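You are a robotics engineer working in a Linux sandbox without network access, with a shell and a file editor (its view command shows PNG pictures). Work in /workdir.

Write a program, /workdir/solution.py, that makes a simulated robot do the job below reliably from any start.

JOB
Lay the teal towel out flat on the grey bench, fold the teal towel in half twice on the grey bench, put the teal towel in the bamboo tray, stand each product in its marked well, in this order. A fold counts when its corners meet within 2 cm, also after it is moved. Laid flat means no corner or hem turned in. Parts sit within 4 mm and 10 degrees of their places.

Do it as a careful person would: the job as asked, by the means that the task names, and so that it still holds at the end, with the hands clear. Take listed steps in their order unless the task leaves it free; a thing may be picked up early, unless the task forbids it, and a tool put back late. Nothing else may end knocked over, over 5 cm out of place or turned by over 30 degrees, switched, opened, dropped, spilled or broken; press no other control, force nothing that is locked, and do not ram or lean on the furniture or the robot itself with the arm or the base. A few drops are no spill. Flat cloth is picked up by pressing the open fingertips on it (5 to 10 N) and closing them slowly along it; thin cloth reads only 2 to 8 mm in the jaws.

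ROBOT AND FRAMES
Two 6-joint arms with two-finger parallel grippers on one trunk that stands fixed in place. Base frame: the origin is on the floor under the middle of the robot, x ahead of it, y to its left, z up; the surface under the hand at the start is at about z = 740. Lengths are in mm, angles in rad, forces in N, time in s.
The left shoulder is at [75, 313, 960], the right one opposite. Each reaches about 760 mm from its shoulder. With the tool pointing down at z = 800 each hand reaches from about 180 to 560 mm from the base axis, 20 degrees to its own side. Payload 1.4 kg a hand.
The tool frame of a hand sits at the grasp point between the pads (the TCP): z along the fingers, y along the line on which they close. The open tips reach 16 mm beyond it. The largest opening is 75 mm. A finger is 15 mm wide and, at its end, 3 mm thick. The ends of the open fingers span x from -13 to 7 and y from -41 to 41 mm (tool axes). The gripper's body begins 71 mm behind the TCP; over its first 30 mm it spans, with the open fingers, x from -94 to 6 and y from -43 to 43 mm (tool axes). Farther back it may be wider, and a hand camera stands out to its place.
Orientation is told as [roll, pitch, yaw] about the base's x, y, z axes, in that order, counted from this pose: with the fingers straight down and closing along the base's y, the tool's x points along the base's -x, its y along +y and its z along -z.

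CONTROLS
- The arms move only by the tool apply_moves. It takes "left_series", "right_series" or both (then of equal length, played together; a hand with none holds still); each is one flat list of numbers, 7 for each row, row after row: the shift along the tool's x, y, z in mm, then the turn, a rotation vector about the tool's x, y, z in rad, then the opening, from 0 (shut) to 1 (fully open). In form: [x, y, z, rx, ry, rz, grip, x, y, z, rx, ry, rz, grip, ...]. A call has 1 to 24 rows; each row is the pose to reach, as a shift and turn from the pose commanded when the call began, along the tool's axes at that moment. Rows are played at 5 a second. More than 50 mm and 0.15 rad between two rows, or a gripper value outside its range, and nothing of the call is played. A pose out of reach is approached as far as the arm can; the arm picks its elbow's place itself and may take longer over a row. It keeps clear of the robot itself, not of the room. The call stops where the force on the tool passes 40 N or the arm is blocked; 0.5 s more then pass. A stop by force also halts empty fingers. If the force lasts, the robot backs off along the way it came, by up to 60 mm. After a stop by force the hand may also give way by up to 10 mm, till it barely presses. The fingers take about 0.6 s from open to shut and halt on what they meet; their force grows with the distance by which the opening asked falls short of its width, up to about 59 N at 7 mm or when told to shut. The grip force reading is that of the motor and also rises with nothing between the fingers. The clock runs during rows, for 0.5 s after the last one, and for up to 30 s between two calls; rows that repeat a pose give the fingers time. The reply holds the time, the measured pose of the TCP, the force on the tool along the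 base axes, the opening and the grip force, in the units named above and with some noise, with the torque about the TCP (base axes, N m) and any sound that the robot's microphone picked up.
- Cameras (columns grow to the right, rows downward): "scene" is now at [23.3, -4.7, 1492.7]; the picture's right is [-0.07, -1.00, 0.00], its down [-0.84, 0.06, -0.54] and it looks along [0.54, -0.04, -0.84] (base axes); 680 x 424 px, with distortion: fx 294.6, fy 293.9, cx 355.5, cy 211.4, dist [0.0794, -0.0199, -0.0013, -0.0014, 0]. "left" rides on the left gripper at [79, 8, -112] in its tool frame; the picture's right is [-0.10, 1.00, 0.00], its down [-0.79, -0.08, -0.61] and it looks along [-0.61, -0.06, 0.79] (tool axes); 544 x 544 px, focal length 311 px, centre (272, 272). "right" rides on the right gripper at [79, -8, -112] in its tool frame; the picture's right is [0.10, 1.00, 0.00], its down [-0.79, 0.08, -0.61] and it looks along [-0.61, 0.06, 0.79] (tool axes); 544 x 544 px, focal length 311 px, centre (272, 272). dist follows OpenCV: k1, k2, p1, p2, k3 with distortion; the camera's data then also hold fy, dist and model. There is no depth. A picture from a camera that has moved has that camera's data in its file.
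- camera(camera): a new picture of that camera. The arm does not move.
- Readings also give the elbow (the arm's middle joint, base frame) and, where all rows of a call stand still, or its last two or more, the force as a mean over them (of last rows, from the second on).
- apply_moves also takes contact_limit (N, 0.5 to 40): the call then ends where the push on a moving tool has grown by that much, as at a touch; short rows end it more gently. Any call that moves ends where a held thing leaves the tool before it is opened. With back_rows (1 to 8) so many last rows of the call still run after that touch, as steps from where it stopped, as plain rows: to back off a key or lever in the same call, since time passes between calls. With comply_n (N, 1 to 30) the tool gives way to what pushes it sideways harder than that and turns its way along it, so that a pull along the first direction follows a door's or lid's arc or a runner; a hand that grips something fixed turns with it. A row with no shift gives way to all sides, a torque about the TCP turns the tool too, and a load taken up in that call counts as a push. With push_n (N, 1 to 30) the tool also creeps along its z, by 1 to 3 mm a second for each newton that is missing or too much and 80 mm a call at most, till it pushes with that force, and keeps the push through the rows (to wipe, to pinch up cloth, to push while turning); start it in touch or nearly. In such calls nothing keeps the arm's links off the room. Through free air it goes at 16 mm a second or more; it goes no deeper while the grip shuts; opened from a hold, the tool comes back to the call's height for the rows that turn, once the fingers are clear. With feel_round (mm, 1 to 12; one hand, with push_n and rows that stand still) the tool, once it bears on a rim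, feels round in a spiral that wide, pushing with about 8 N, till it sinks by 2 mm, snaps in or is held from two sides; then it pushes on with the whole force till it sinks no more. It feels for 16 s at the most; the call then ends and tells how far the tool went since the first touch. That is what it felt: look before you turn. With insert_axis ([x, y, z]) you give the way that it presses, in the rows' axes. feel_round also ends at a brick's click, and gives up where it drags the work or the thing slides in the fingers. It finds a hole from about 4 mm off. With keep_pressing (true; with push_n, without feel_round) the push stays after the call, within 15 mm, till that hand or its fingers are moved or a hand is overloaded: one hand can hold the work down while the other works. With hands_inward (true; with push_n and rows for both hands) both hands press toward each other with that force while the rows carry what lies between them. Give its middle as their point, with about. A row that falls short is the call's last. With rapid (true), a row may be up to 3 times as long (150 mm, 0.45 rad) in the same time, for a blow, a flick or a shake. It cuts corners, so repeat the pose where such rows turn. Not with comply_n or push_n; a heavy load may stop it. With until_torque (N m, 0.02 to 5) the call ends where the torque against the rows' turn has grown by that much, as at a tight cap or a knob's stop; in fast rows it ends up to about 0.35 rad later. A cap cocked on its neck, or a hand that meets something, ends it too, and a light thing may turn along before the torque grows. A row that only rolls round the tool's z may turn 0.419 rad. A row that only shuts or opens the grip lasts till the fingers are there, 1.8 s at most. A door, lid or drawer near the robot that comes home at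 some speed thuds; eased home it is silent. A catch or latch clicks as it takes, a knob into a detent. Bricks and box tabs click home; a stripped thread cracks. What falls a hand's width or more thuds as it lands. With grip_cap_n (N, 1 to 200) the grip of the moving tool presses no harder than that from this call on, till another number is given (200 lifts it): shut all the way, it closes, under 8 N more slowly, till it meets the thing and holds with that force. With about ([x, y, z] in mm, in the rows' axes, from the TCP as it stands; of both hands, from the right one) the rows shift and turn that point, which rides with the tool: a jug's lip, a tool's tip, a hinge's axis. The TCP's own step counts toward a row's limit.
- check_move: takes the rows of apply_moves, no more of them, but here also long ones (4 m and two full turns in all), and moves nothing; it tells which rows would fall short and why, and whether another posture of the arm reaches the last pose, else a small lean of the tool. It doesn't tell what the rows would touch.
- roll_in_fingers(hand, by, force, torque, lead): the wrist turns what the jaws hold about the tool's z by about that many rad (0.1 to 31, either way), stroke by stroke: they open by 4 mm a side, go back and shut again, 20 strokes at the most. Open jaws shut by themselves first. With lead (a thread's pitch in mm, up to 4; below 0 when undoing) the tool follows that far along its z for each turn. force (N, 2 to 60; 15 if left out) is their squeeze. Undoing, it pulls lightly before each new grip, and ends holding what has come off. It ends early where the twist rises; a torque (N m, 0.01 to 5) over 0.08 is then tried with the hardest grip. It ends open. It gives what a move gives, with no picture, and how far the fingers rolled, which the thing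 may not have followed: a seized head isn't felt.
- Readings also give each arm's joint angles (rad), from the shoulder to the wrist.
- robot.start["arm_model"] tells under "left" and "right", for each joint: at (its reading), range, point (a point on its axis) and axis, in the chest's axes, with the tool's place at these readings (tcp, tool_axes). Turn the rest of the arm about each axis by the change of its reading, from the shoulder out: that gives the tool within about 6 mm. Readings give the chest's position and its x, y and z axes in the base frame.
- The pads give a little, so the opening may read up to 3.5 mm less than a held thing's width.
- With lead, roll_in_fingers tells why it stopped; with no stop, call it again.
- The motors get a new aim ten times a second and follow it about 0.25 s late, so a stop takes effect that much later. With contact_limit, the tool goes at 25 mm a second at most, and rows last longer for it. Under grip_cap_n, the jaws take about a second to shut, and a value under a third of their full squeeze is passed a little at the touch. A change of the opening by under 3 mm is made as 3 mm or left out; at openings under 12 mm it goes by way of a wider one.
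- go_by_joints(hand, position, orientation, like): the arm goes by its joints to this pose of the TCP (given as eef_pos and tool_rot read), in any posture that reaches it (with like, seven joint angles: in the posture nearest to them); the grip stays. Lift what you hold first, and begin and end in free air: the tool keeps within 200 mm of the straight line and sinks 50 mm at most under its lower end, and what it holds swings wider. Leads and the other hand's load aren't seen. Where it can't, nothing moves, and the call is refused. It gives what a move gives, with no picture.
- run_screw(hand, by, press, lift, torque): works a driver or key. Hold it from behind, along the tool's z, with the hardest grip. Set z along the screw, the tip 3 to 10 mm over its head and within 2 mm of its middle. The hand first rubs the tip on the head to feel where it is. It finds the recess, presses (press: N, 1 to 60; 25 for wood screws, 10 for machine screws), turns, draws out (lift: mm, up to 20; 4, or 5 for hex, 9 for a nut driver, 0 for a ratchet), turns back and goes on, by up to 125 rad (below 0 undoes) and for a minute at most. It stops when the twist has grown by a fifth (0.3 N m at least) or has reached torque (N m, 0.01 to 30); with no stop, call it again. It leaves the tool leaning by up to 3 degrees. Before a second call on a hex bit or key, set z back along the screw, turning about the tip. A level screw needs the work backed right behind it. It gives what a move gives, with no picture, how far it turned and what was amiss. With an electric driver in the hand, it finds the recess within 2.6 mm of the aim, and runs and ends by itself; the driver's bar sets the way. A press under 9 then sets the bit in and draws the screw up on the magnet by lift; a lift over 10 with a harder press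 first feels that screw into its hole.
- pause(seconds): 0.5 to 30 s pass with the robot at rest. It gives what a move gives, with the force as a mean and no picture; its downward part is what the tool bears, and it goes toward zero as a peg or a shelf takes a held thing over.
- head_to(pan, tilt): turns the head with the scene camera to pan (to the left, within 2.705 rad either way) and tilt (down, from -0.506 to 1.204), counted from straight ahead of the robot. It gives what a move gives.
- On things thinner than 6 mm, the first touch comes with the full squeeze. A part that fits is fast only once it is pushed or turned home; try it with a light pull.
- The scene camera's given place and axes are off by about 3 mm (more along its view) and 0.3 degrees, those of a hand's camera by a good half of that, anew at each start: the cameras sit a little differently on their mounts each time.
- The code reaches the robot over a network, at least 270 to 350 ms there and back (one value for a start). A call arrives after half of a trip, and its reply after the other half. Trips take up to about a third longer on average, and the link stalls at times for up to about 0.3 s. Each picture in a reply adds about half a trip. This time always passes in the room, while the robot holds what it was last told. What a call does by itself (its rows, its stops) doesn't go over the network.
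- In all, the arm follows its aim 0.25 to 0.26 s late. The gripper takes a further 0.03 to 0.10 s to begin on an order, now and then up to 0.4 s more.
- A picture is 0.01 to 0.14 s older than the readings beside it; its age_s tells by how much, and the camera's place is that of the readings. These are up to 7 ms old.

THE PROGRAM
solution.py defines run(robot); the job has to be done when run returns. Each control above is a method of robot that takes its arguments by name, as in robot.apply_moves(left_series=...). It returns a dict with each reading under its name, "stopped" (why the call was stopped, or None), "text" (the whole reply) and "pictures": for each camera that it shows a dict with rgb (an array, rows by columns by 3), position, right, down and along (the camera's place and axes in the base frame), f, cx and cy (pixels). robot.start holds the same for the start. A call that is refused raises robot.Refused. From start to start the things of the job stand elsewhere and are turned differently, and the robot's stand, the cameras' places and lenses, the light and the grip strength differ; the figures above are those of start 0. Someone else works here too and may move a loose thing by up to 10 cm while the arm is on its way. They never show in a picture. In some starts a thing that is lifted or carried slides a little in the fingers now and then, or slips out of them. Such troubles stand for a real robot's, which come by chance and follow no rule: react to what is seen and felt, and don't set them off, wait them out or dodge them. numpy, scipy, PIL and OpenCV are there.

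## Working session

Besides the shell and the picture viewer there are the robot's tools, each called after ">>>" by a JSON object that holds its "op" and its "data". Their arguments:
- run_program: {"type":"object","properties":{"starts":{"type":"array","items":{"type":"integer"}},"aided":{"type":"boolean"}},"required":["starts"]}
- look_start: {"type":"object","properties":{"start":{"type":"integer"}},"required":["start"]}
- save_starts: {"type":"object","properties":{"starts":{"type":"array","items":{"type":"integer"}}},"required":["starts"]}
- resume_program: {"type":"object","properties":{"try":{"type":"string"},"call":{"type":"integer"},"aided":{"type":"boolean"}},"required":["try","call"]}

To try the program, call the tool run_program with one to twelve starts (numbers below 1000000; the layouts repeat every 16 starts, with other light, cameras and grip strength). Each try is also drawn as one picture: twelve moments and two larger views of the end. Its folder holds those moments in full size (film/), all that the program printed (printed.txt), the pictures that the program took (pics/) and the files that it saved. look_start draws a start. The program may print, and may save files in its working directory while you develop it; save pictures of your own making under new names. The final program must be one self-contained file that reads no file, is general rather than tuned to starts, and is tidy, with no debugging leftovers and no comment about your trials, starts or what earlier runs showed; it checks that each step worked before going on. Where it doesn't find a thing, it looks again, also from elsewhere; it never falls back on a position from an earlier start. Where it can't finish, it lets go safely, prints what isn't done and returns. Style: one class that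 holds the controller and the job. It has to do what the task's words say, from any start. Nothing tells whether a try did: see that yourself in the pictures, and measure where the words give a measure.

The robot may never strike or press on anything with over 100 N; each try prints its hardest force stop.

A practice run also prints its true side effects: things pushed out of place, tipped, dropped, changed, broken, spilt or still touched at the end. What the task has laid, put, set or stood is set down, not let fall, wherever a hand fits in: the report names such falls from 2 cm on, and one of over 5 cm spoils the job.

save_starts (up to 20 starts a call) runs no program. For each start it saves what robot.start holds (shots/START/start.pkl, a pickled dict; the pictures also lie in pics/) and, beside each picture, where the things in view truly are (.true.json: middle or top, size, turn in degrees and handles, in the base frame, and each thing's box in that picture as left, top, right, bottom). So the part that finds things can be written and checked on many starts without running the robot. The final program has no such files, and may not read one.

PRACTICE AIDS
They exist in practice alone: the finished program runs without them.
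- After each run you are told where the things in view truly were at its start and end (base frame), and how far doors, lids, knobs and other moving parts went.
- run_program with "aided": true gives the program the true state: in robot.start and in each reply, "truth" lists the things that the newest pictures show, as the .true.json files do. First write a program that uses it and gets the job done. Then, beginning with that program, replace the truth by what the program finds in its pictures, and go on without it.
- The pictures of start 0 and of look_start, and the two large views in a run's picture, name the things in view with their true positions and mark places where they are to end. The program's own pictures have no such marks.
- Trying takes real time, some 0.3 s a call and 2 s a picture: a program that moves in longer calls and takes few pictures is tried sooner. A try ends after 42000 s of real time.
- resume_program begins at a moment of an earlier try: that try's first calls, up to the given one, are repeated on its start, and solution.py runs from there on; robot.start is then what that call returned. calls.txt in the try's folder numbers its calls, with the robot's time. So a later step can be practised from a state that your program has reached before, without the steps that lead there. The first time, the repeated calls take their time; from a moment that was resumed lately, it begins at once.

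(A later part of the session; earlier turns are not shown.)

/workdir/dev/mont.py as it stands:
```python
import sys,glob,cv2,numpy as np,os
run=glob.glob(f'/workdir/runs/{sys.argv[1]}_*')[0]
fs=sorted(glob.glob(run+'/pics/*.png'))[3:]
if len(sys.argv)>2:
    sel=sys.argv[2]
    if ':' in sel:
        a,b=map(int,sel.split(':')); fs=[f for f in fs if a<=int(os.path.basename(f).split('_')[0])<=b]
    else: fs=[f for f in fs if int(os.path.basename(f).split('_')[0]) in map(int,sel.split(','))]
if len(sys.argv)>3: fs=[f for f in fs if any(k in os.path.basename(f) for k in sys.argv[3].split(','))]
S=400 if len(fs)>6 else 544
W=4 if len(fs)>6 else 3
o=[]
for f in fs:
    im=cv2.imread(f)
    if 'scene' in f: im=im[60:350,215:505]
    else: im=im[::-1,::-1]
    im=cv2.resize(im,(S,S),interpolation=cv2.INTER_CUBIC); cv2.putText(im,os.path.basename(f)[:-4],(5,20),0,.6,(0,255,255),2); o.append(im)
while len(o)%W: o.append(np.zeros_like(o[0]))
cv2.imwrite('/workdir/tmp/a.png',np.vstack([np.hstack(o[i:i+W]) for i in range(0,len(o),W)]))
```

View /workdir/tmp/a.png

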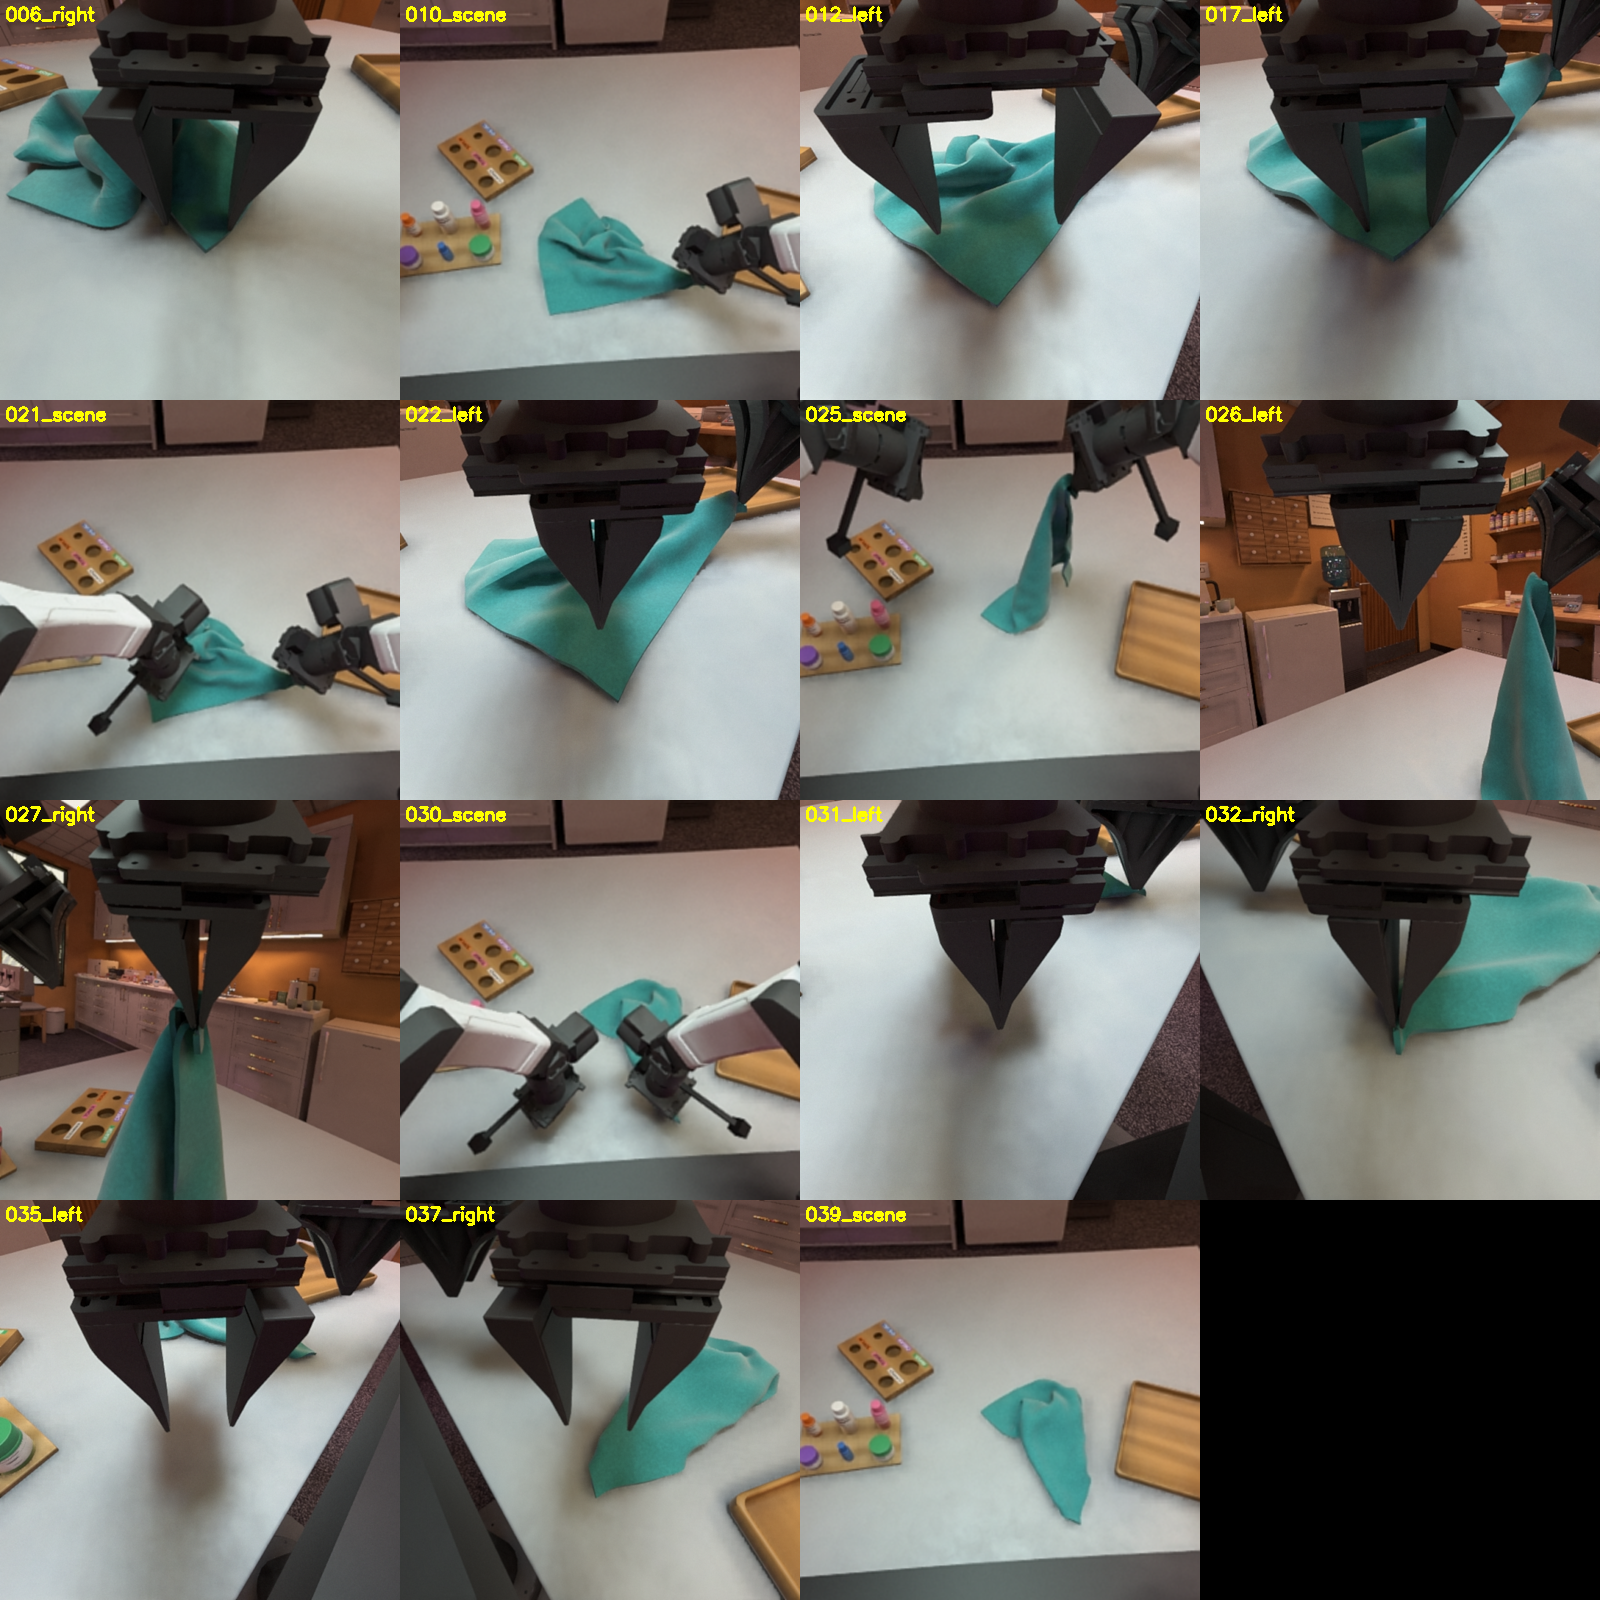

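```bash
cd /workdir; cat > dev/base2.py <<'EOF'
import pickle, time
import numpy as np, cv2
from scipy.spatial.transform import Rotation as Rot
np.set_printoptions(suppress=True,linewidth=200)
R0=np.diag([-1.,1.,-1.])
H=('left','right')
def rot(rpy): return Rot.from_euler('xyz',rpy).as_matrix()@R0
def ori(yaw=0,tilt=0,roll=0):
    return Rot.from_euler('ZYX',[yaw,-tilt,roll],degrees=True).as_matrix()@R0
def u(a): return np.array([np.cos(np.radians(a)),np.sin(np.radians(a)),0])
def ang(v): return np.degrees(np.arctan2(v[1],v[0]))
def unit(v): return v/np.linalg.norm(v)
def axes(h,p,R):
    b=np.array([60,300 if h=='left' else -300,960.])
    W=np.array(p)-166.5*R[:,2]-44.3*R[:,0]; w=W-b
    a=np.arctan2(w[1],w[0]); er=np.array([np.cos(a),np.sin(a),0]); et=np.array([-np.sin(a),np.cos(a),0]); ez=np.array([0,0,1.])
    z=R[:,2]; P=np.arctan2(z@er,z[2])%(2*np.pi); dirn=er*np.sin(P)+ez*np.cos(P)
    r=w@er-20-73.8*np.sin(P); v=w[2]-73.8*np.cos(P); d=np.hypot(r,v)
    c=np.clip((d*d-264**2-252.2**2)/(2*264*252.2),-1,1)
    e=np.arccos(c); sh=np.arctan2(r,v)-np.arctan2(252.2*np.sin(e),264+252.2*c)
    S=b+20*er
    return np.array([b,S,S+264*(er*np.sin(sh)+ez*np.cos(sh)),W-73.8*dirn,W,W]),np.array([ez,et,et,et,np.cross(dirn,et),z])
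OFFS={235:dict(left=[.16,-1.06,1.6,-1.72,-.55,-1.47],right=[.4,-.9,.64,-2.1,-.7,.7])}
class B:
    def __init__(s,robot,off=None):
        s.r=robot; s.last=robot.start; s.log=[]; s.out=open('out.txt','w')
        if 'left_eef_pos' not in s.last: s.last=robot.pause(seconds=.5)
        s.off={h:np.radians((off or OFFS[235])[h]) for h in H}
        s.grip={h:min(1,s.last[h+'_finger_gap']/75 if s.last[h+'_finger_gap']>12 else 0) for h in H}
        s.raw={h:s.read(h) for h in H}; s.cmd={h:s.pose(h) for h in H}
    def p(s,*a): print(*a,file=s.out,flush=True)
    def read(s,h): return np.array(s.last[h+'_eef_pos']),rot(s.last[h+'_tool_rot'])
    def true(s,h,p,R):
        A,Z=axes(h,p,R)
        for a,Q in zip(A[::-1],Rot.from_rotvec(Z*s.off[h][:,None]).as_matrix()[::-1]): p=a+Q@(p-a); R=Q@R
        return p,R
    def inv(s,h,p,R):
        q,Q=p,R
        for _ in range(4):
            a,A=s.true(h,q,Q); q=q+p-a; Q=R@A.T@Q
        return q,Q
    def pose(s,h): return s.true(h,*s.read(h))
    def call(s,name,**k):
        t=time.time()
        r=getattr(s.r,name)(**k)
        if 'left_eef_pos' in r: s.last=r
        s.log.append((name,k,r,dict(s.cmd))); 
        if name=='apply_moves':
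            x=[l for l in r['text'].split('\n') if l and not l.startswith(('left_','right_','clock','chest','head','left joints','right joints'))]
            if x or r['stopped']: s.p('     >>',r['stopped'],x)
        return r
    def rows(s,rows,**k):
        N=len(next(iter(rows.values())))
        for i in range(0,N,24):
            a={}
            for h in rows:
                p0,Rm=s.raw[h]; a[h+'_series']=[]
                for p,R,g in rows[h][i:i+24]:
                    s.cmd[h]=p,R; s.raw[h]=p,R=s.inv(h,p,R); s.grip[h]=g
                    a[h+'_series']+=[float(v) for v in [*(Rm.T@(p-p0)),*Rot.from_matrix(Rm.T@R).as_rotvec(),g]]
            r=s.call('apply_moves',**a,**k)
            bad=r['stopped'] or 'out of reach' in r['text']
            if bad: break
        for h in rows:
            p,R=s.cmd[h]
            p1,R1=s.pose(h); s.p(len(s.log),r['clock'],h,'at',p1.round(1),'err',(p1-p).round(1),np.degrees(Rot.from_matrix(R1@R.T).as_rotvec()).round(1),'F',r[h+'_contact_force'],'gap',r[h+'_finger_gap'])
            if bad or 'push_n' in k: s.cmd[h]=s.pose(h); s.raw[h]=s.read(h)
        return r
    def path(s,step=30,turn=.12,hold=1,grip={},ramp=1,**k):
        T={h:k.pop(h) for h in H if h in k}
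        for h in grip: T.setdefault(h,[s.cmd[h]]*max([1]+[len(v) for v in T.values()]))
        rows={h:[] for h in T}; cur=dict(s.cmd)
        for i in range(len(next(iter(T.values())))):
            n=ramp;D={}
            for h in T:
                p,R=T[h][i]; R=cur[h][1] if R is None else R
                d=np.array(p,float)-cur[h][0]; w=Rot.from_matrix(R@cur[h][1].T).as_rotvec(); D[h]=d,w
                n=max(n,int(np.ceil(np.linalg.norm(d)/step)),int(np.ceil(np.linalg.norm(w)/turn)))
            for h,(d,w) in D.items():
                rows[h]+=[(cur[h][0]+d*f,Rot.from_rotvec(w*f).as_matrix()@cur[h][1]) for f in np.arange(1,n+1)/n]; cur[h]=rows[h][-1]
        for h in T:
            g0=s.grip[h]; g1=grip.get(h,g0)
            rows[h]=[(p,R,g0+(g1-g0)*min(1,(i+1)/ramp)) for i,(p,R) in enumerate(rows[h]+[rows[h][-1]]*hold)]
        return s.rows(rows,**k)
    def move(s,**k): return s.path(**{a:([v] if a in H else v) for a,v in k.items()})
    def rel(s,h,d): return (s.cmd[h][0]+d,s.cmd[h][1])
    def cam(s,*cs):
      msg=None
      for c in cs:
        r=s.call('camera',camera=c)
        for t in r.get('truth',[]):
            if t['name']=='teal towel':
                s.towel=np.array(t['own_corners']); msg=(len(s.log),'towel',s.towel.astype(int).tolist(),t['top_z'],t['lies_open'])
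      if msg: s.p(*msg)
      return r
    def pinch(s,gap=40,depth=14,ramp=8,pics=True,high=800,**k):
        "k: hand=(tip xy,R)"
        at=lambda p,R,z:(np.array([*p[:2],z])-16*R[:,2],R)
        s.move(grip={h:gap/75 for h in k},**{h:at(p,R,high) for h,(p,R) in k.items()})
        s.move(**{h:at(p,R,756) for h,(p,R) in k.items()})
        e={h:(s.cmd[h][0]-s.pose(h)[0])[:2] for h in k}
        s.move(step=8,hold=1,**{h:at(p[:2]+e[h],R,743-depth) for h,(p,R) in k.items()})
        if pics: s.cam(*k)
        rows={h:[(s.cmd[h][0]+[0,0,.2*(i%2)],s.cmd[h][1],g) for i,g in enumerate(list(np.linspace(gap,13,ramp)[1:]/75)+[0,0,0,0])] for h in k}
        s.rows(rows)
        return [s.last[h+'_finger_gap'] for h in k]
    def save(s): pickle.dump((s.r.start,s.log),open('log.pkl','wb'))
EOF
cat dev/base2.py > solution.py; cat >> solution.py <<'EOF'
def run(robot):
    b=B(robot)
    b.move(left=([300,330,930],ori()),right=([301,-60,850],ori(-20,5)))
    b.cam('scene'); c=b.towel[0]
    b.pinch(right=(c+25*u(-20),ori(-20,5)))
    b.path(right=[([301,-33,820],None),([300,-150,860],ori(30,5)),([300,-215,810],ori(60,25))])
    b.cam('scene'); c=b.towel[3]
    b.move(left=([300,100,850],ori(-41,10)))
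    for k,(d,g) in enumerate([(30,40),(38,50),(25,34),(45,60)]):
        b.cam('left'); c=b.towel[3]
        a=ang(unit((b.towel[0]-c)[:2]))+45
        r=b.pinch(gap=g,left=(c+d*u(a),ori(a,10)))
        b.move(left=b.rel('left',[0,0,50])); b.cam('left')
        if b.last['left_finger_gap']>1: break
    b.path(left=[([330,45,900],ori(-30,20)),([450,65,1040],ori(-45,35)),([520,80,1060],ori(-45,40))],right=[([330,-205,900],ori(40,20)),([450,-185,1040],ori(45,35)),([520,-170,1060],ori(45,40))])
    b.cam('scene','left')
    b.path(step=20,left=[([420,80,900],ori(-45,25)),([300,80,790],ori(-45,10)),([255,80,765],ori(-45,0))],right=[([420,-170,900],ori(45,25)),([300,-170,790],ori(45,10)),([255,-170,765],ori(45,0))])
    b.cam('scene','left','right')
    b.move(grip={h:.4 for h in H},hold=0)
    b.move(left=b.rel('left',[0,0,100]),right=b.rel('right',[0,0,100]))
    b.move(left=([250,400,950],ori()),right=([250,-400,950],ori()))
    b.cam('scene'); b.save()
EOF
```

```text
(no output)
```

>>> {"op": "run_program", "data": {"starts": [0], "aided": true}}

```text
start 0: the program ran to its end; ended at 70 s after 37 calls; force stops 0; side effects: none; picture: runs/010_start0/film.png
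truly, at the start (base frame, mm): teal towel middle [404.0, 1.0, 758.0], its own corners [[280.0, -23.0, 743.0], [403.0, -98.0, 743.0], [526.0, -28.0, 743.0], [370.0, 110.0, 743.0]], 35% lying open; grey bench top [600.0, -55.0, 740.0], turned -90.0 degrees; facial tray top [399.0, -414.0, 745.0], turned -112.0 degrees; facial caddy middle [657.0, 210.0, 750.0], turned 38.0 degrees; small cleanser bottle middle [473.0, 266.0, 792.0], turned -85.0 degrees; small toner bottle middle [478.0, 198.0, 788.0], turned -85.0 degrees; small serum bottle middle [467.0, 334.0, 781.0], turned -85.0 degrees; small mask jar middle [410.0, 193.0, 769.0], turned -85.0 degrees; small cream jar middle [399.0, 328.0, 768.0], turned -85.0 degrees; small eye gel vial middle [405.0, 261.0, 776.0], turned -85.0 degrees; goods board middle [439.0, 263.0, 744.0], turned -85.0 degrees; bamboo tray middle [399.0, -414.0, 751.0], turned -112.0 degrees
truly, at the end (base frame, mm): teal towel middle [372.0, -49.0, 745.0], its own corners [[233.0, -188.0, 750.0], [510.0, -215.0, 743.0], [527.0, 100.0, 743.0], [223.0, 113.0, 745.0]], 93% lying open; grey bench top [600.0, -55.0, 740.0], turned -90.0 degrees; facial tray top [399.0, -414.0, 745.0], turned -112.0 degrees; facial caddy middle [657.0, 210.0, 750.0], turned 38.0 degrees; small cleanser bottle middle [473.0, 266.0, 792.0], turned -85.0 degrees; small toner bottle middle [478.0, 198.0, 788.0], turned -85.0 degrees; small serum bottle middle [467.0, 334.0, 781.0], turned -85.0 degrees; small mask jar middle [410.0, 193.0, 769.0], turned -85.0 degrees; small cream jar middle [399.0, 328.0, 768.0], turned -85.0 degrees; small eye gel vial middle [405.0, 261.0, 776.0], turned -85.0 degrees; bamboo tray middle [399.0, -414.0, 751.0], turned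 -112.0 degrees; goods board middle [439.0, 263.0, 744.0], turned -85.0 degrees
```

```bash
cd /workdir; cat runs/010_start0/out.txt;  python3 dev/mont.py 010
```

```text
1 2.3 left at [299.6 330.6 932.4] err [-0.4  0.6  2.4] [ 0.  -0.2  0. ] F [1.5, 1.6, 2.4] gap 74.9
1 2.3 right at [301.6 -58.5 851.9] err [0.6 1.5 1.9] [0.1 0.4 0.4] F [-0.5, 0.2, 0.9] gap 74.9
2 towel [[280, -23, 743], [403, -98, 743], [526, -28, 743], [370, 110, 743]] 801.0 0.35
3 4.3 right at [300.2 -31.9 816.7] err [-1.9 -0.8  0.7] [0.3 0.4 0.3] F [-1.2, -2.1, 0.4] gap 39.9
4 5.9 right at [301.7 -30.  774. ] err [-0.5  1.   2. ] [0.6 0.1 0.2] F [0.7, 0.3, 0.3] gap 39.9
5 7.8 right at [301.7 -29.2 761.2] err [-1.   2.9 16.2] [0.6 0.1 0.3] F [-1.4, -2.4, 12.3] gap 39.9
6 towel [[280, -23, 743], [403, -98, 743], [526, -28, 743], [370, 110, 743]] 801.0 0.35
7 12.8 right at [304.6 -26.1 761.1] err [ 2.   6.  16.2] [ 1.2 -0.3  0.3] F [-1.1, -1.2, 8.8] gap 3.8
8 17.3 right at [ 298.2 -215.1  809.3] err [-1.8 -0.1 -0.7] [-0.2  0.8 -0.7] F [1.9, 1.2, -0.7] gap 3.8
9 towel [[287, -223, 802], [401, -109, 743], [537, -12, 743], [272, 63, 743]] 824.0 0.52
10 20.7 left at [299.4 100.6 849.9] err [-0.6  0.6 -0.1] [-0.2  0.5  0.2] F [-0.1, 0.0, 0.4] gap 74.9
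11 towel [[287, -223, 802], [401, -109, 743], [537, -12, 743], [272, 63, 743]] 824.0 0.52
12 22.9 left at [291.3  47.8 815.6] err [-0.9  3.  -0.1] [0.1 0.4 0.1] F [-1.6, 1.2, 0.0] gap 39.9
13 24.4 left at [293.1  45.2 772.6] err [0.9 0.4 0.9] [-0.3  0.2  0.1] F [0.3, 0.8, 2.2] gap 39.9
14 26.2 left at [293.2  44.3 760.4] err [ 1.9 -0.  15.7] [-0.2  0.2  0.1] F [-1.4, 2.7, 11.2] gap 39.9
15 towel [[287, -223, 802], [401, -109, 743], [537, -12, 743], [272, 63, 745]] 824.0 0.52
16 31.6 left at [295.1  41.6 760.7] err [ 3.8 -2.7 15.9] [-0.5 -0.4  0. ] F [-1.4, 1.6, 11.1] gap 0.0
     >> stopped in row 3 (left hand): the held thing left the tool; the commanded pose is now the measured one ['stopped in row 3 (left hand): the held thing left the tool; the commanded pose is now the measured one']
17 33.4 left at [291.4  45.9 790.4] err [ 0.1  1.6 -4.4] [0.4 0.4 0.1] F [0.3, -0.3, 0.6] gap 0.0
18 towel [[287, -223, 802], [400, -109, 743], [538, -1, 743], [258, 61, 743]] 824.0 0.53
19 towel [[287, -223, 802], [400, -109, 743], [538, -1, 743], [258, 61, 743]] 824.0 0.53
20 35.9 left at [284.1  39.6 814. ] err [-1.2  0.8 -1.8] [ 0.   0.3 -0.3] F [3.0, -3.9, -2.7] gap 50.0
21 37.3 left at [284.6  38.7 774.7] err [-0.7 -0.   2.9] [-0.2  0.2 -0.2] F [-0.5, 0.2, 0.7] gap 50.0
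22 39.2 left at [286.2  37.2 760.3] err [ 0.2 -1.6 15.5] [-0.3  0.  -0.1] F [-0.9, 1.5, 10.4] gap 50.0
23 towel [[286, -223, 802], [400, -109, 743], [538, -1, 743], [258, 61, 745]] 824.0 0.52
24 48.0 left at [288.5  34.7 760.3] err [ 2.5 -4.1 15.6] [-0.7 -0.3 -0.2] F [-1.5, 0.4, 10.2] gap 4.2
25 49.4 left at [285.3  40.1 792.8] err [-0.6  1.3 -1.9] [-0.2  0.2 -0.2] F [3.4, -4.9, -3.1] gap 4.2
26 towel [[287, -223, 802], [400, -109, 743], [532, 29, 743], [257, 50, 796]] 824.0 0.52
27 54.0 left at [ 519.   79. 1061.] err [-1. -1.  1.] [0.3 0.1 0.6] F [3.1, -1.7, 3.2] gap 4.2
27 54.0 right at [ 519.6 -172.4 1054.6] err [-0.4 -2.4 -5.4] [-0.3  1.2 -0.6] F [-2.3, -0.6, -0.2] gap 3.5
29 towel [[507, -177, 1043], [546, -215, 815], [562, 89, 772], [491, 91, 1050]] 1075.0 0.17
30 60.5 left at [256.8  78.4 766.1] err [ 1.8 -1.6  1.1] [-0.8 -0.5  0.2] F [-2.1, 1.6, 0.7] gap 4.2
30 60.5 right at [ 256.  -168.2  765.7] err [1.  1.8 0.7] [ 0.6  0.1 -0.5] F [0.9, 0.5, 1.1] gap 3.5
33 towel [[241, -176, 760], [510, -215, 743], [525, 100, 743], [232, 89, 773]] 773.0 0.88
34 63.5 left at [256.3  78.8 766.4] err [ 1.3 -1.2  1.4] [-0.5 -0.6  0.2] F [-1.0, 1.8, -0.1] gap 30.1
34 63.5 right at [ 253.5 -169.   764.7] err [-1.5  1.  -0.3] [ 0.2  0.5 -0.8] F [1.0, -0.5, 0.3] gap 29.7
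35 65.4 left at [252.5  81.6 863.2] err [-2.5  1.6 -1.8] [0.3 0.2 0.1] F [-1.6, 0.2, -1.2] gap 30.1
35 65.4 right at [ 251.9 -170.2  861.3] err [-3.1 -0.2 -3.7] [ 0.1  0.8 -0.7] F [1.4, -0.1, -2.0] gap 29.7
36 68.8 left at [251.9 401.2 951. ] err [1.9 1.2 1. ] [ 0.4 -0.2 -0.1] F [0.2, -0.6, 0.1] gap 30.1
36 68.8 right at [ 249.  -399.1  950. ] err [-1.   0.9 -0. ] [-0.1  0.6 -1. ] F [-2.6, 2.6, 0.0] gap 29.7
37 towel [[233, -188, 750], [510, -215, 743], [527, 100, 743], [223, 113, 745]] 768.0 0.93
```

View /workdir/tmp/a.png

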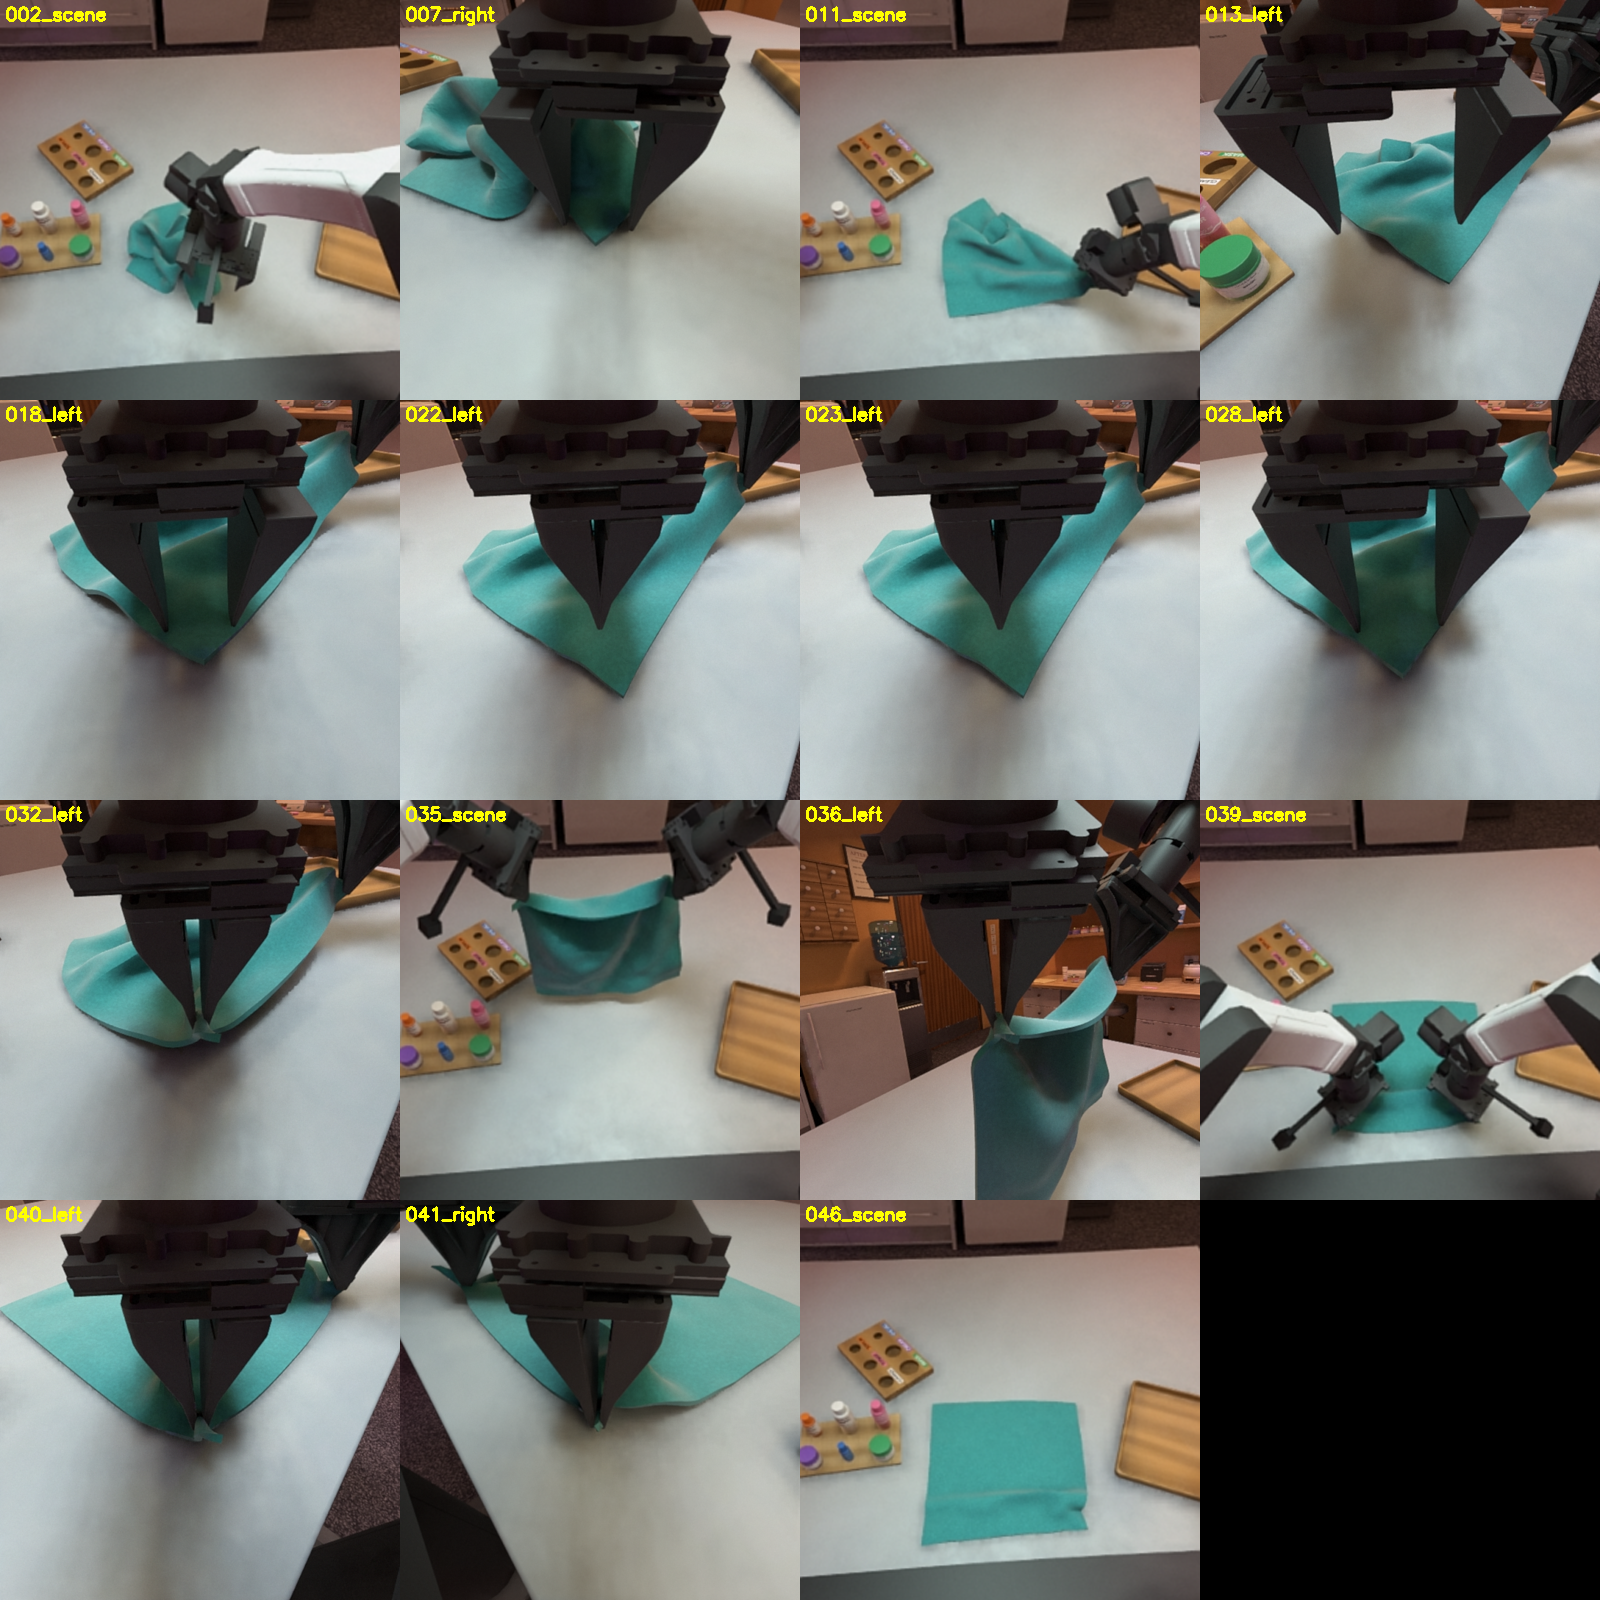

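```bash
cd /workdir; cat dev/base2.py > solution.py; cat >> solution.py <<'EOF'
def run(robot):
    b=B(robot)
    park=lambda:(b.move(step=45,left=([250,400,950],ori()),right=([250,-400,950],ori())),b.cam('scene'))
    b.cam('scene'); c=b.towel
    P={'right':c[0]+[22,18,0],'left':c[3]+[22,-18,0]}; R={'right':ori(45,-10),'left':ori(-45,-10)}
    at=lambda p,R,z:(np.array([*p[:2],z])-16*R[:,2],R)
    b.move(grip={h:0 for h in H},**{h:at(P[h],R[h],800) for h in H})
    b.move(**{h:at(P[h],R[h],755) for h in H})
    b.move(step=5,**{h:at(P[h],R[h],738) for h in H})
    b.cam('left','right')
    b.move(step=5,**{h:at(P[h]+[-35,0,0],R[h],738) for h in H})
    b.cam('left','right')
    b.move(**{h:b.rel(h,[0,0,60]) for h in H})
    park()
    b.save()
EOF
```

```text
(no output)
```

>>> {"op": "resume_program", "data": {"try": "010_start0", "call": 36, "aided": true}}

```text
start 0: the program ran to its end; ended at 86 s after 12 calls; force stops 0; side effects: none; picture: runs/011_start0/film.png
truly, at the start (base frame, mm): teal towel middle [404.0, 1.0, 758.0], its own corners [[280.0, -23.0, 743.0], [403.0, -98.0, 743.0], [526.0, -28.0, 743.0], [370.0, 110.0, 743.0]], 35% lying open; grey bench top [600.0, -55.0, 740.0], turned -90.0 degrees; facial tray top [399.0, -414.0, 745.0], turned -112.0 degrees; facial caddy middle [657.0, 210.0, 750.0], turned 38.0 degrees; small cleanser bottle middle [473.0, 266.0, 792.0], turned -85.0 degrees; small toner bottle middle [478.0, 198.0, 788.0], turned -85.0 degrees; small serum bottle middle [467.0, 334.0, 781.0], turned -85.0 degrees; small mask jar middle [410.0, 193.0, 769.0], turned -85.0 degrees; small cream jar middle [399.0, 328.0, 768.0], turned -85.0 degrees; small eye gel vial middle [405.0, 261.0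, 776.0], turned -85.0 degrees; goods board middle [439.0, 263.0, 744.0], turned -85.0 degrees; bamboo tray middle [399.0, -414.0, 751.0], turned -112.0 degrees
truly, at the end (base frame, mm): teal towel middle [359.0, -45.0, 743.0], its own corners [[202.0, -189.0, 748.0], [511.0, -205.0, 743.0], [512.0, 110.0, 743.0], [199.0, 115.0, 743.0]], 99% lying open; grey bench top [600.0, -55.0, 740.0], turned -90.0 degrees; facial tray top [399.0, -414.0, 745.0], turned -112.0 degrees; facial caddy middle [657.0, 210.0, 750.0], turned 38.0 degrees; small cleanser bottle middle [473.0, 266.0, 792.0], turned -85.0 degrees; small toner bottle middle [478.0, 198.0, 788.0], turned -85.0 degrees; small serum bottle middle [467.0, 334.0, 781.0], turned -85.0 degrees; small mask jar middle [410.0, 193.0, 769.0], turned -85.0 degrees; small cream jar middle [399.0, 328.0, 768.0], turned -85.0 degrees; small eye gel vial middle [405.0, 261.0, 776.0], turned -85.0 degrees; bamboo tray middle [399.0, -414.0, 751.0], turned -112.0 degrees; goods board middle [439.0, 263.0, 744.0], turned -85.0 degrees
```

```bash
cd /workdir; cat runs/011_start0/out.txt; ls runs/011_start0/pics | grep png | tr '\n' ' '; sed -i 's/pics\/\*.png.))\[3:\]/pics\/*.png'"'"')); fs=[f for f in fs if not os.path.basename(f).startswith("000")]/' dev/mont.py; python3 dev/mont.py 011
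```

```text
1 towel [[233, -188, 750], [510, -215, 743], [527, 100, 743], [223, 113, 745]] 768.0 0.93
2 72.8 left at [244.1  93.2 819.5] err [-2.8  0.1  3.8] [-0.1 -0.3  0.1] F [-1.8, 1.0, 0.9] gap 0.0
2 72.8 right at [ 253.1 -169.8  816.9] err [-3.9 -1.8  1.2] [-0.3  0.3 -0. ] F [-1.0, -2.6, 1.5] gap 0.0
3 74.4 left at [244.1  91.7 775. ] err [-2.8 -1.3  4.2] [-0.1 -0.   0.2] F [-0.9, 0.2, -0.2] gap 0.0
3 74.4 right at [ 256.6 -166.7  772.2] err [-0.4  1.3  1.5] [-0.1 -0.2  0. ] F [-0.5, -0.6, 1.4] gap 0.0
4 76.2 left at [245.2  90.4 761.9] err [-1.8 -2.6  8.1] [-0.1 -0.1  0.2] F [-0.7, 1.1, 5.0] gap 0.0
4 76.2 right at [ 256.8 -166.9  762.6] err [-0.1  1.2  8.9] [ 0.1 -0.3 -0. ] F [-0.1, 0.7, 6.9] gap 0.0
6 towel [[230, -186, 745], [510, -215, 743], [527, 100, 743], [223, 113, 743]] 769.0 0.94
7 79.9 left at [216.6  92.9 761.9] err [ 4.6 -0.1  8.1] [ 0.4 -0.3  0.1] F [2.7, -0.3, 4.7] gap 0.0
7 79.9 right at [ 229.4 -168.2  762.2] err [ 7.5 -0.2  8.4] [ 0.1 -1.   0.1] F [7.5, 1.5, 7.1] gap 0.0
9 towel [[203, -189, 744], [511, -205, 743], [512, 110, 743], [196, 117, 743]] 748.0 0.99
10 82.5 left at [210.5  94.7 812.8] err [-1.4  1.7 -1. ] [ 0.6  0.1 -0.1] F [0.4, 0.0, -1.3] gap 0.0
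10 82.5 right at [ 222.1 -171.9  812.4] err [ 0.1 -3.9 -1.4] [-0.6 -0.1  0.3] F [0.1, -0.3, -1.2] gap 0.0
11 85.2 left at [246.9 397.7 947.7] err [-3.1 -2.3 -2.3] [ 0.3 -0.1  0. ] F [-4.5, -1.4, -3.0] gap 0.0
11 85.2 right at [ 249.1 -400.6  947.4] err [-0.9 -0.6 -2.6] [-0.8 -0.2 -0.3] F [0.8, 0.1, -0.2] gap 0.0
12 towel [[202, -189, 748], [511, -205, 743], [512, 110, 743], [199, 115, 743]] 748.0 0.99
048_scene.png 053_left.png 054_right.png 057_left.png 058_right.png 062_scene.png 
```

View /workdir/tmp/a.png

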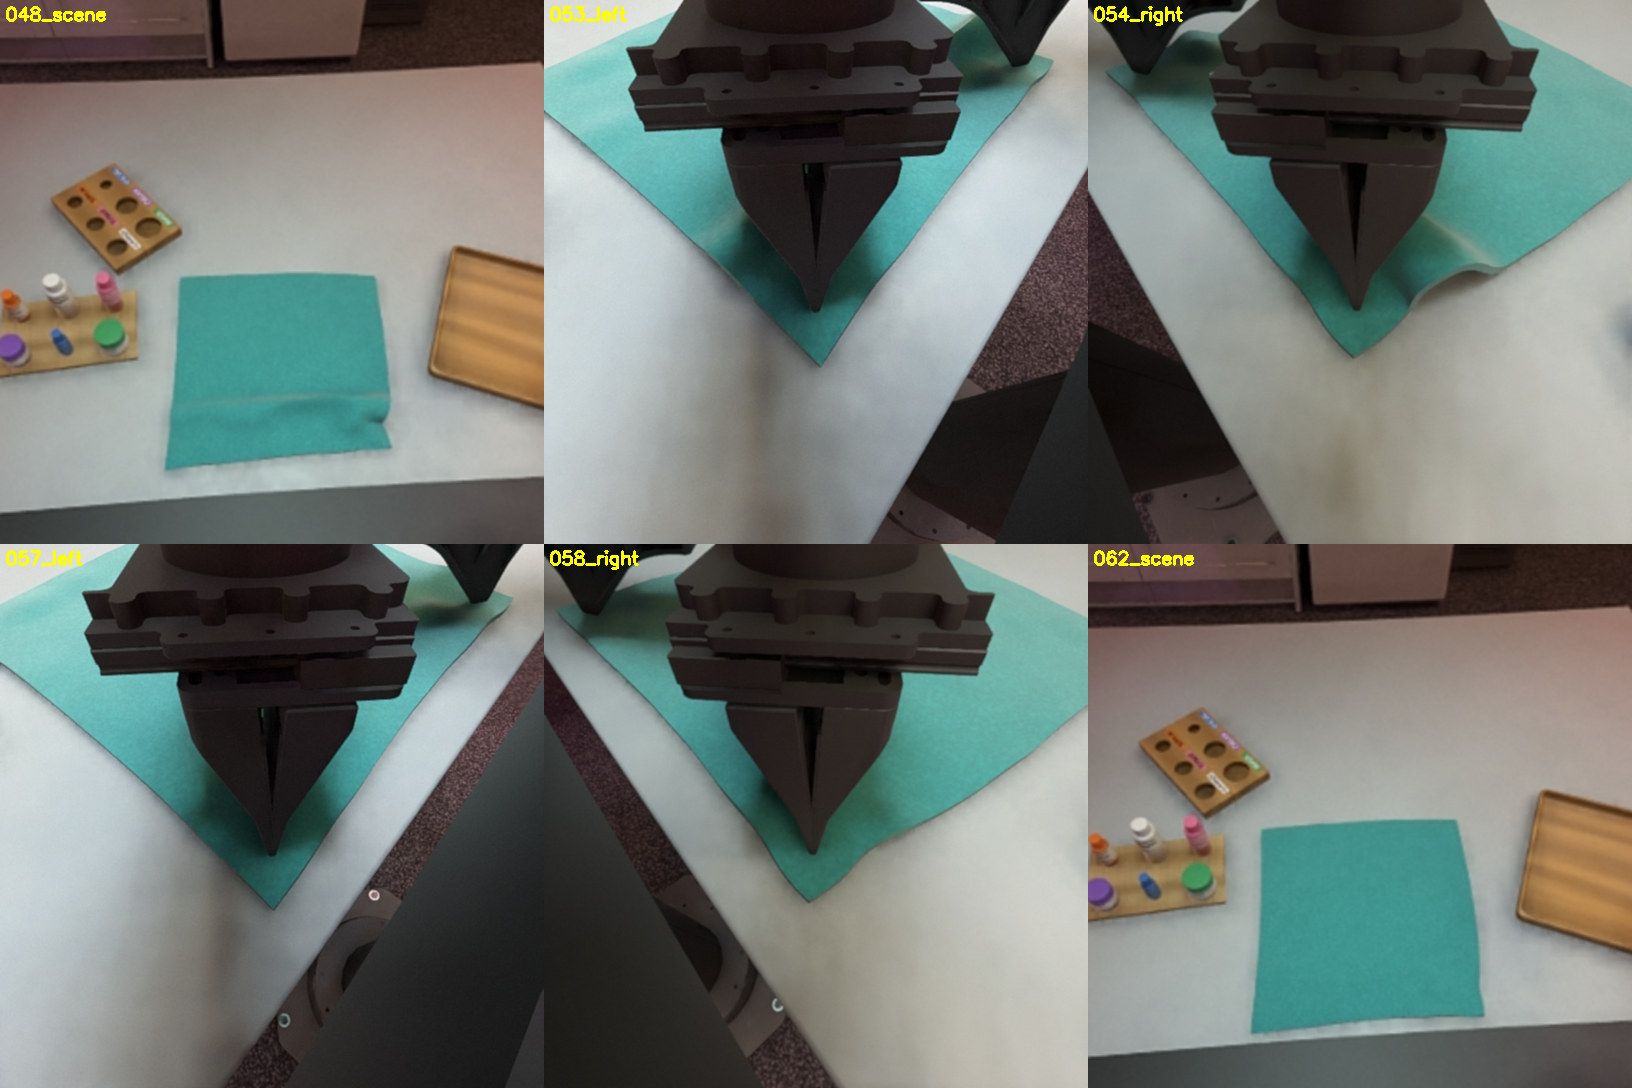

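```bash
cd /workdir; tail -3 runs/011_start0/calls.txt; python3 - <<'EOF'
s=open('dev/base2.py').read()
a=s.index('    def pinch('); b=s.index('    def save(')
s=s[:a]+'''    def at(s,p,R,z): return np.array([*p[:2],z])-16*R[:,2],R
    def pinch(s,gap=50,depth=12,ramp=10,pics=True,high=800,z=743,**k):
        "k: hand=(tip xy,R,shift)"
        at=s.at
        s.move(grip={h:gap/75 for h in k},**{h:at(p,R,high) for h,(p,R,_) in k.items()})
        s.move(**{h:at(p,R,z+13) for h,(p,R,_) in k.items()})
        e={h:(s.cmd[h][0]-s.pose(h)[0])[:2] for h in k}
        s.move(step=8,hold=1,**{h:at(p[:2]+e[h],R,z-depth) for h,(p,R,_) in k.items()})
        if pics: s.cam(*k)
        G=list(np.linspace(gap,13,ramp)[1:])+[0,0,0]
        s.rows({h:[(s.cmd[h][0]+np.array(k[h][2])*(1-g/gap),s.cmd[h][1],g/75) for g in G] for h in k})
        if pics: s.cam(*k)
        return [s.last[h+'_finger_gap'] for h in k]
    def park(s):
        s.move(step=45,left=([280,400,950],ori()),right=([280,-400,950],ori())); s.cam('scene')
'''+s[b:]
open('dev/base2.py','w').write(s)
EOF
cat > dev/e1.py <<'EOF'
def run(robot):
    b=B(robot); b.cam('scene'); c=b.towel; SG={'left':1,'right':-1}
    far={'left':c[2],'right':c[1]}; near={'left':c[3],'right':c[0]}
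    if V=='P2': yaw=-90; ins=np.array([-32,-14,0]); sh=np.array([-25,0,0]); rest=np.array([30,-14,0])
    if V=='P1': yaw=0; ins=np.array([-14,-32,0]); sh=np.array([0,-25,0]); rest=np.array([14,-50,0])
    if V=='D': yaw=45; ins=np.array([-29,-29,0]); sh=np.array([0,0,0]); rest=np.array([29,-29,0])
    m=lambda h,v:v*[1,SG[h],1]
    R={h:ori(0,8)@R0.T@ori(yaw*SG[h]) if V!='P2' else ori(yaw*SG[h],0) for h in H}
    b.move(**{h:b.at(far[h]+m(h,ins),R[h],880) for h in H})
    b.pinch(**{h:(far[h]+m(h,ins),R[h],m(h,sh)) for h in H})
    P={h:b.pose(h)[0]+16*R[h][:,2] for h in H}; Q={h:near[h]+m(h,rest) for h in H}
    arc=lambda h,f:b.at(P[h]+(Q[h]-P[h])*(1-np.cos(np.pi*f))/2,R[h],745+100*np.sin(np.pi*f)+12*f)
    b.path(step=15,hold=0,**{h:[arc(h,f) for f in np.linspace(.1,.6,6)] for h in H})
    b.cam('left','right')
    b.path(step=15,**{h:[arc(h,f) for f in np.linspace(.7,1,4)] for h in H})
    b.cam('left','right')
    b.move(grip={h:.4 for h in H},hold=0)
    b.cam('left','right')
    b.move(**{h:b.rel(h,[0,0,80]) for h in H})
    b.cam('left')
    b.park(); b.save()
EOF
(cat dev/base2.py; echo "V='P2'"; cat dev/e1.py) > solution.py
```

```text
46 82.5 s apply_moves
47 85.2 s apply_moves
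48 85.8 s camera
```

>>> {"op": "resume_program", "data": {"try": "011_start0", "call": 47, "aided": true}}

```text
start 0: the program ran to its end; ended at 121 s after 23 calls; force stops 0; side effects: none; picture: runs/012_start0/film.png
truly, at the start (base frame, mm): teal towel middle [404.0, 1.0, 758.0], its own corners [[280.0, -23.0, 743.0], [403.0, -98.0, 743.0], [526.0, -28.0, 743.0], [370.0, 110.0, 743.0]], 35% lying open; grey bench top [600.0, -55.0, 740.0], turned -90.0 degrees; facial tray top [399.0, -414.0, 745.0], turned -112.0 degrees; facial caddy middle [657.0, 210.0, 750.0], turned 38.0 degrees; small cleanser bottle middle [473.0, 266.0, 792.0], turned -85.0 degrees; small toner bottle middle [478.0, 198.0, 788.0], turned -85.0 degrees; small serum bottle middle [467.0, 334.0, 781.0], turned -85.0 degrees; small mask jar middle [410.0, 193.0, 769.0], turned -85.0 degrees; small cream jar middle [399.0, 328.0, 768.0], turned -85.0 degrees; small eye gel vial middle [405.0, 261.0, 776.0], turned -85.0 degrees; goods board middle [439.0, 263.0, 744.0], turned -85.0 degrees; bamboo tray middle [399.0, -414.0, 751.0], turned -112.0 degrees
truly, at the end (base frame, mm): teal towel middle [264.0, -42.0, 750.0], its own corners [[216.0, -199.0, 745.0], [242.0, -187.0, 755.0], [256.0, 115.0, 755.0], [214.0, 117.0, 743.0]], 41% lying open; grey bench top [600.0, -55.0, 740.0], turned -90.0 degrees; facial tray top [399.0, -414.0, 745.0], turned -112.0 degrees; facial caddy middle [657.0, 210.0, 750.0], turned 38.0 degrees; small cleanser bottle middle [473.0, 266.0, 792.0], turned -85.0 degrees; small toner bottle middle [478.0, 198.0, 788.0], turned -85.0 degrees; small serum bottle middle [467.0, 334.0, 781.0], turned -85.0 degrees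; small mask jar middle [410.0, 193.0, 769.0], turned -85.0 degrees; small cream jar middle [399.0, 328.0, 768.0], turned -85.0 degrees; small eye gel vial middle [405.0, 261.0, 776.0], turned -85.0 degrees; bamboo tray middle [399.0, -414.0, 751.0], turned -112.0 degrees; goods board middle [439.0, 263.0, 744.0], turned -85.0 degrees
```

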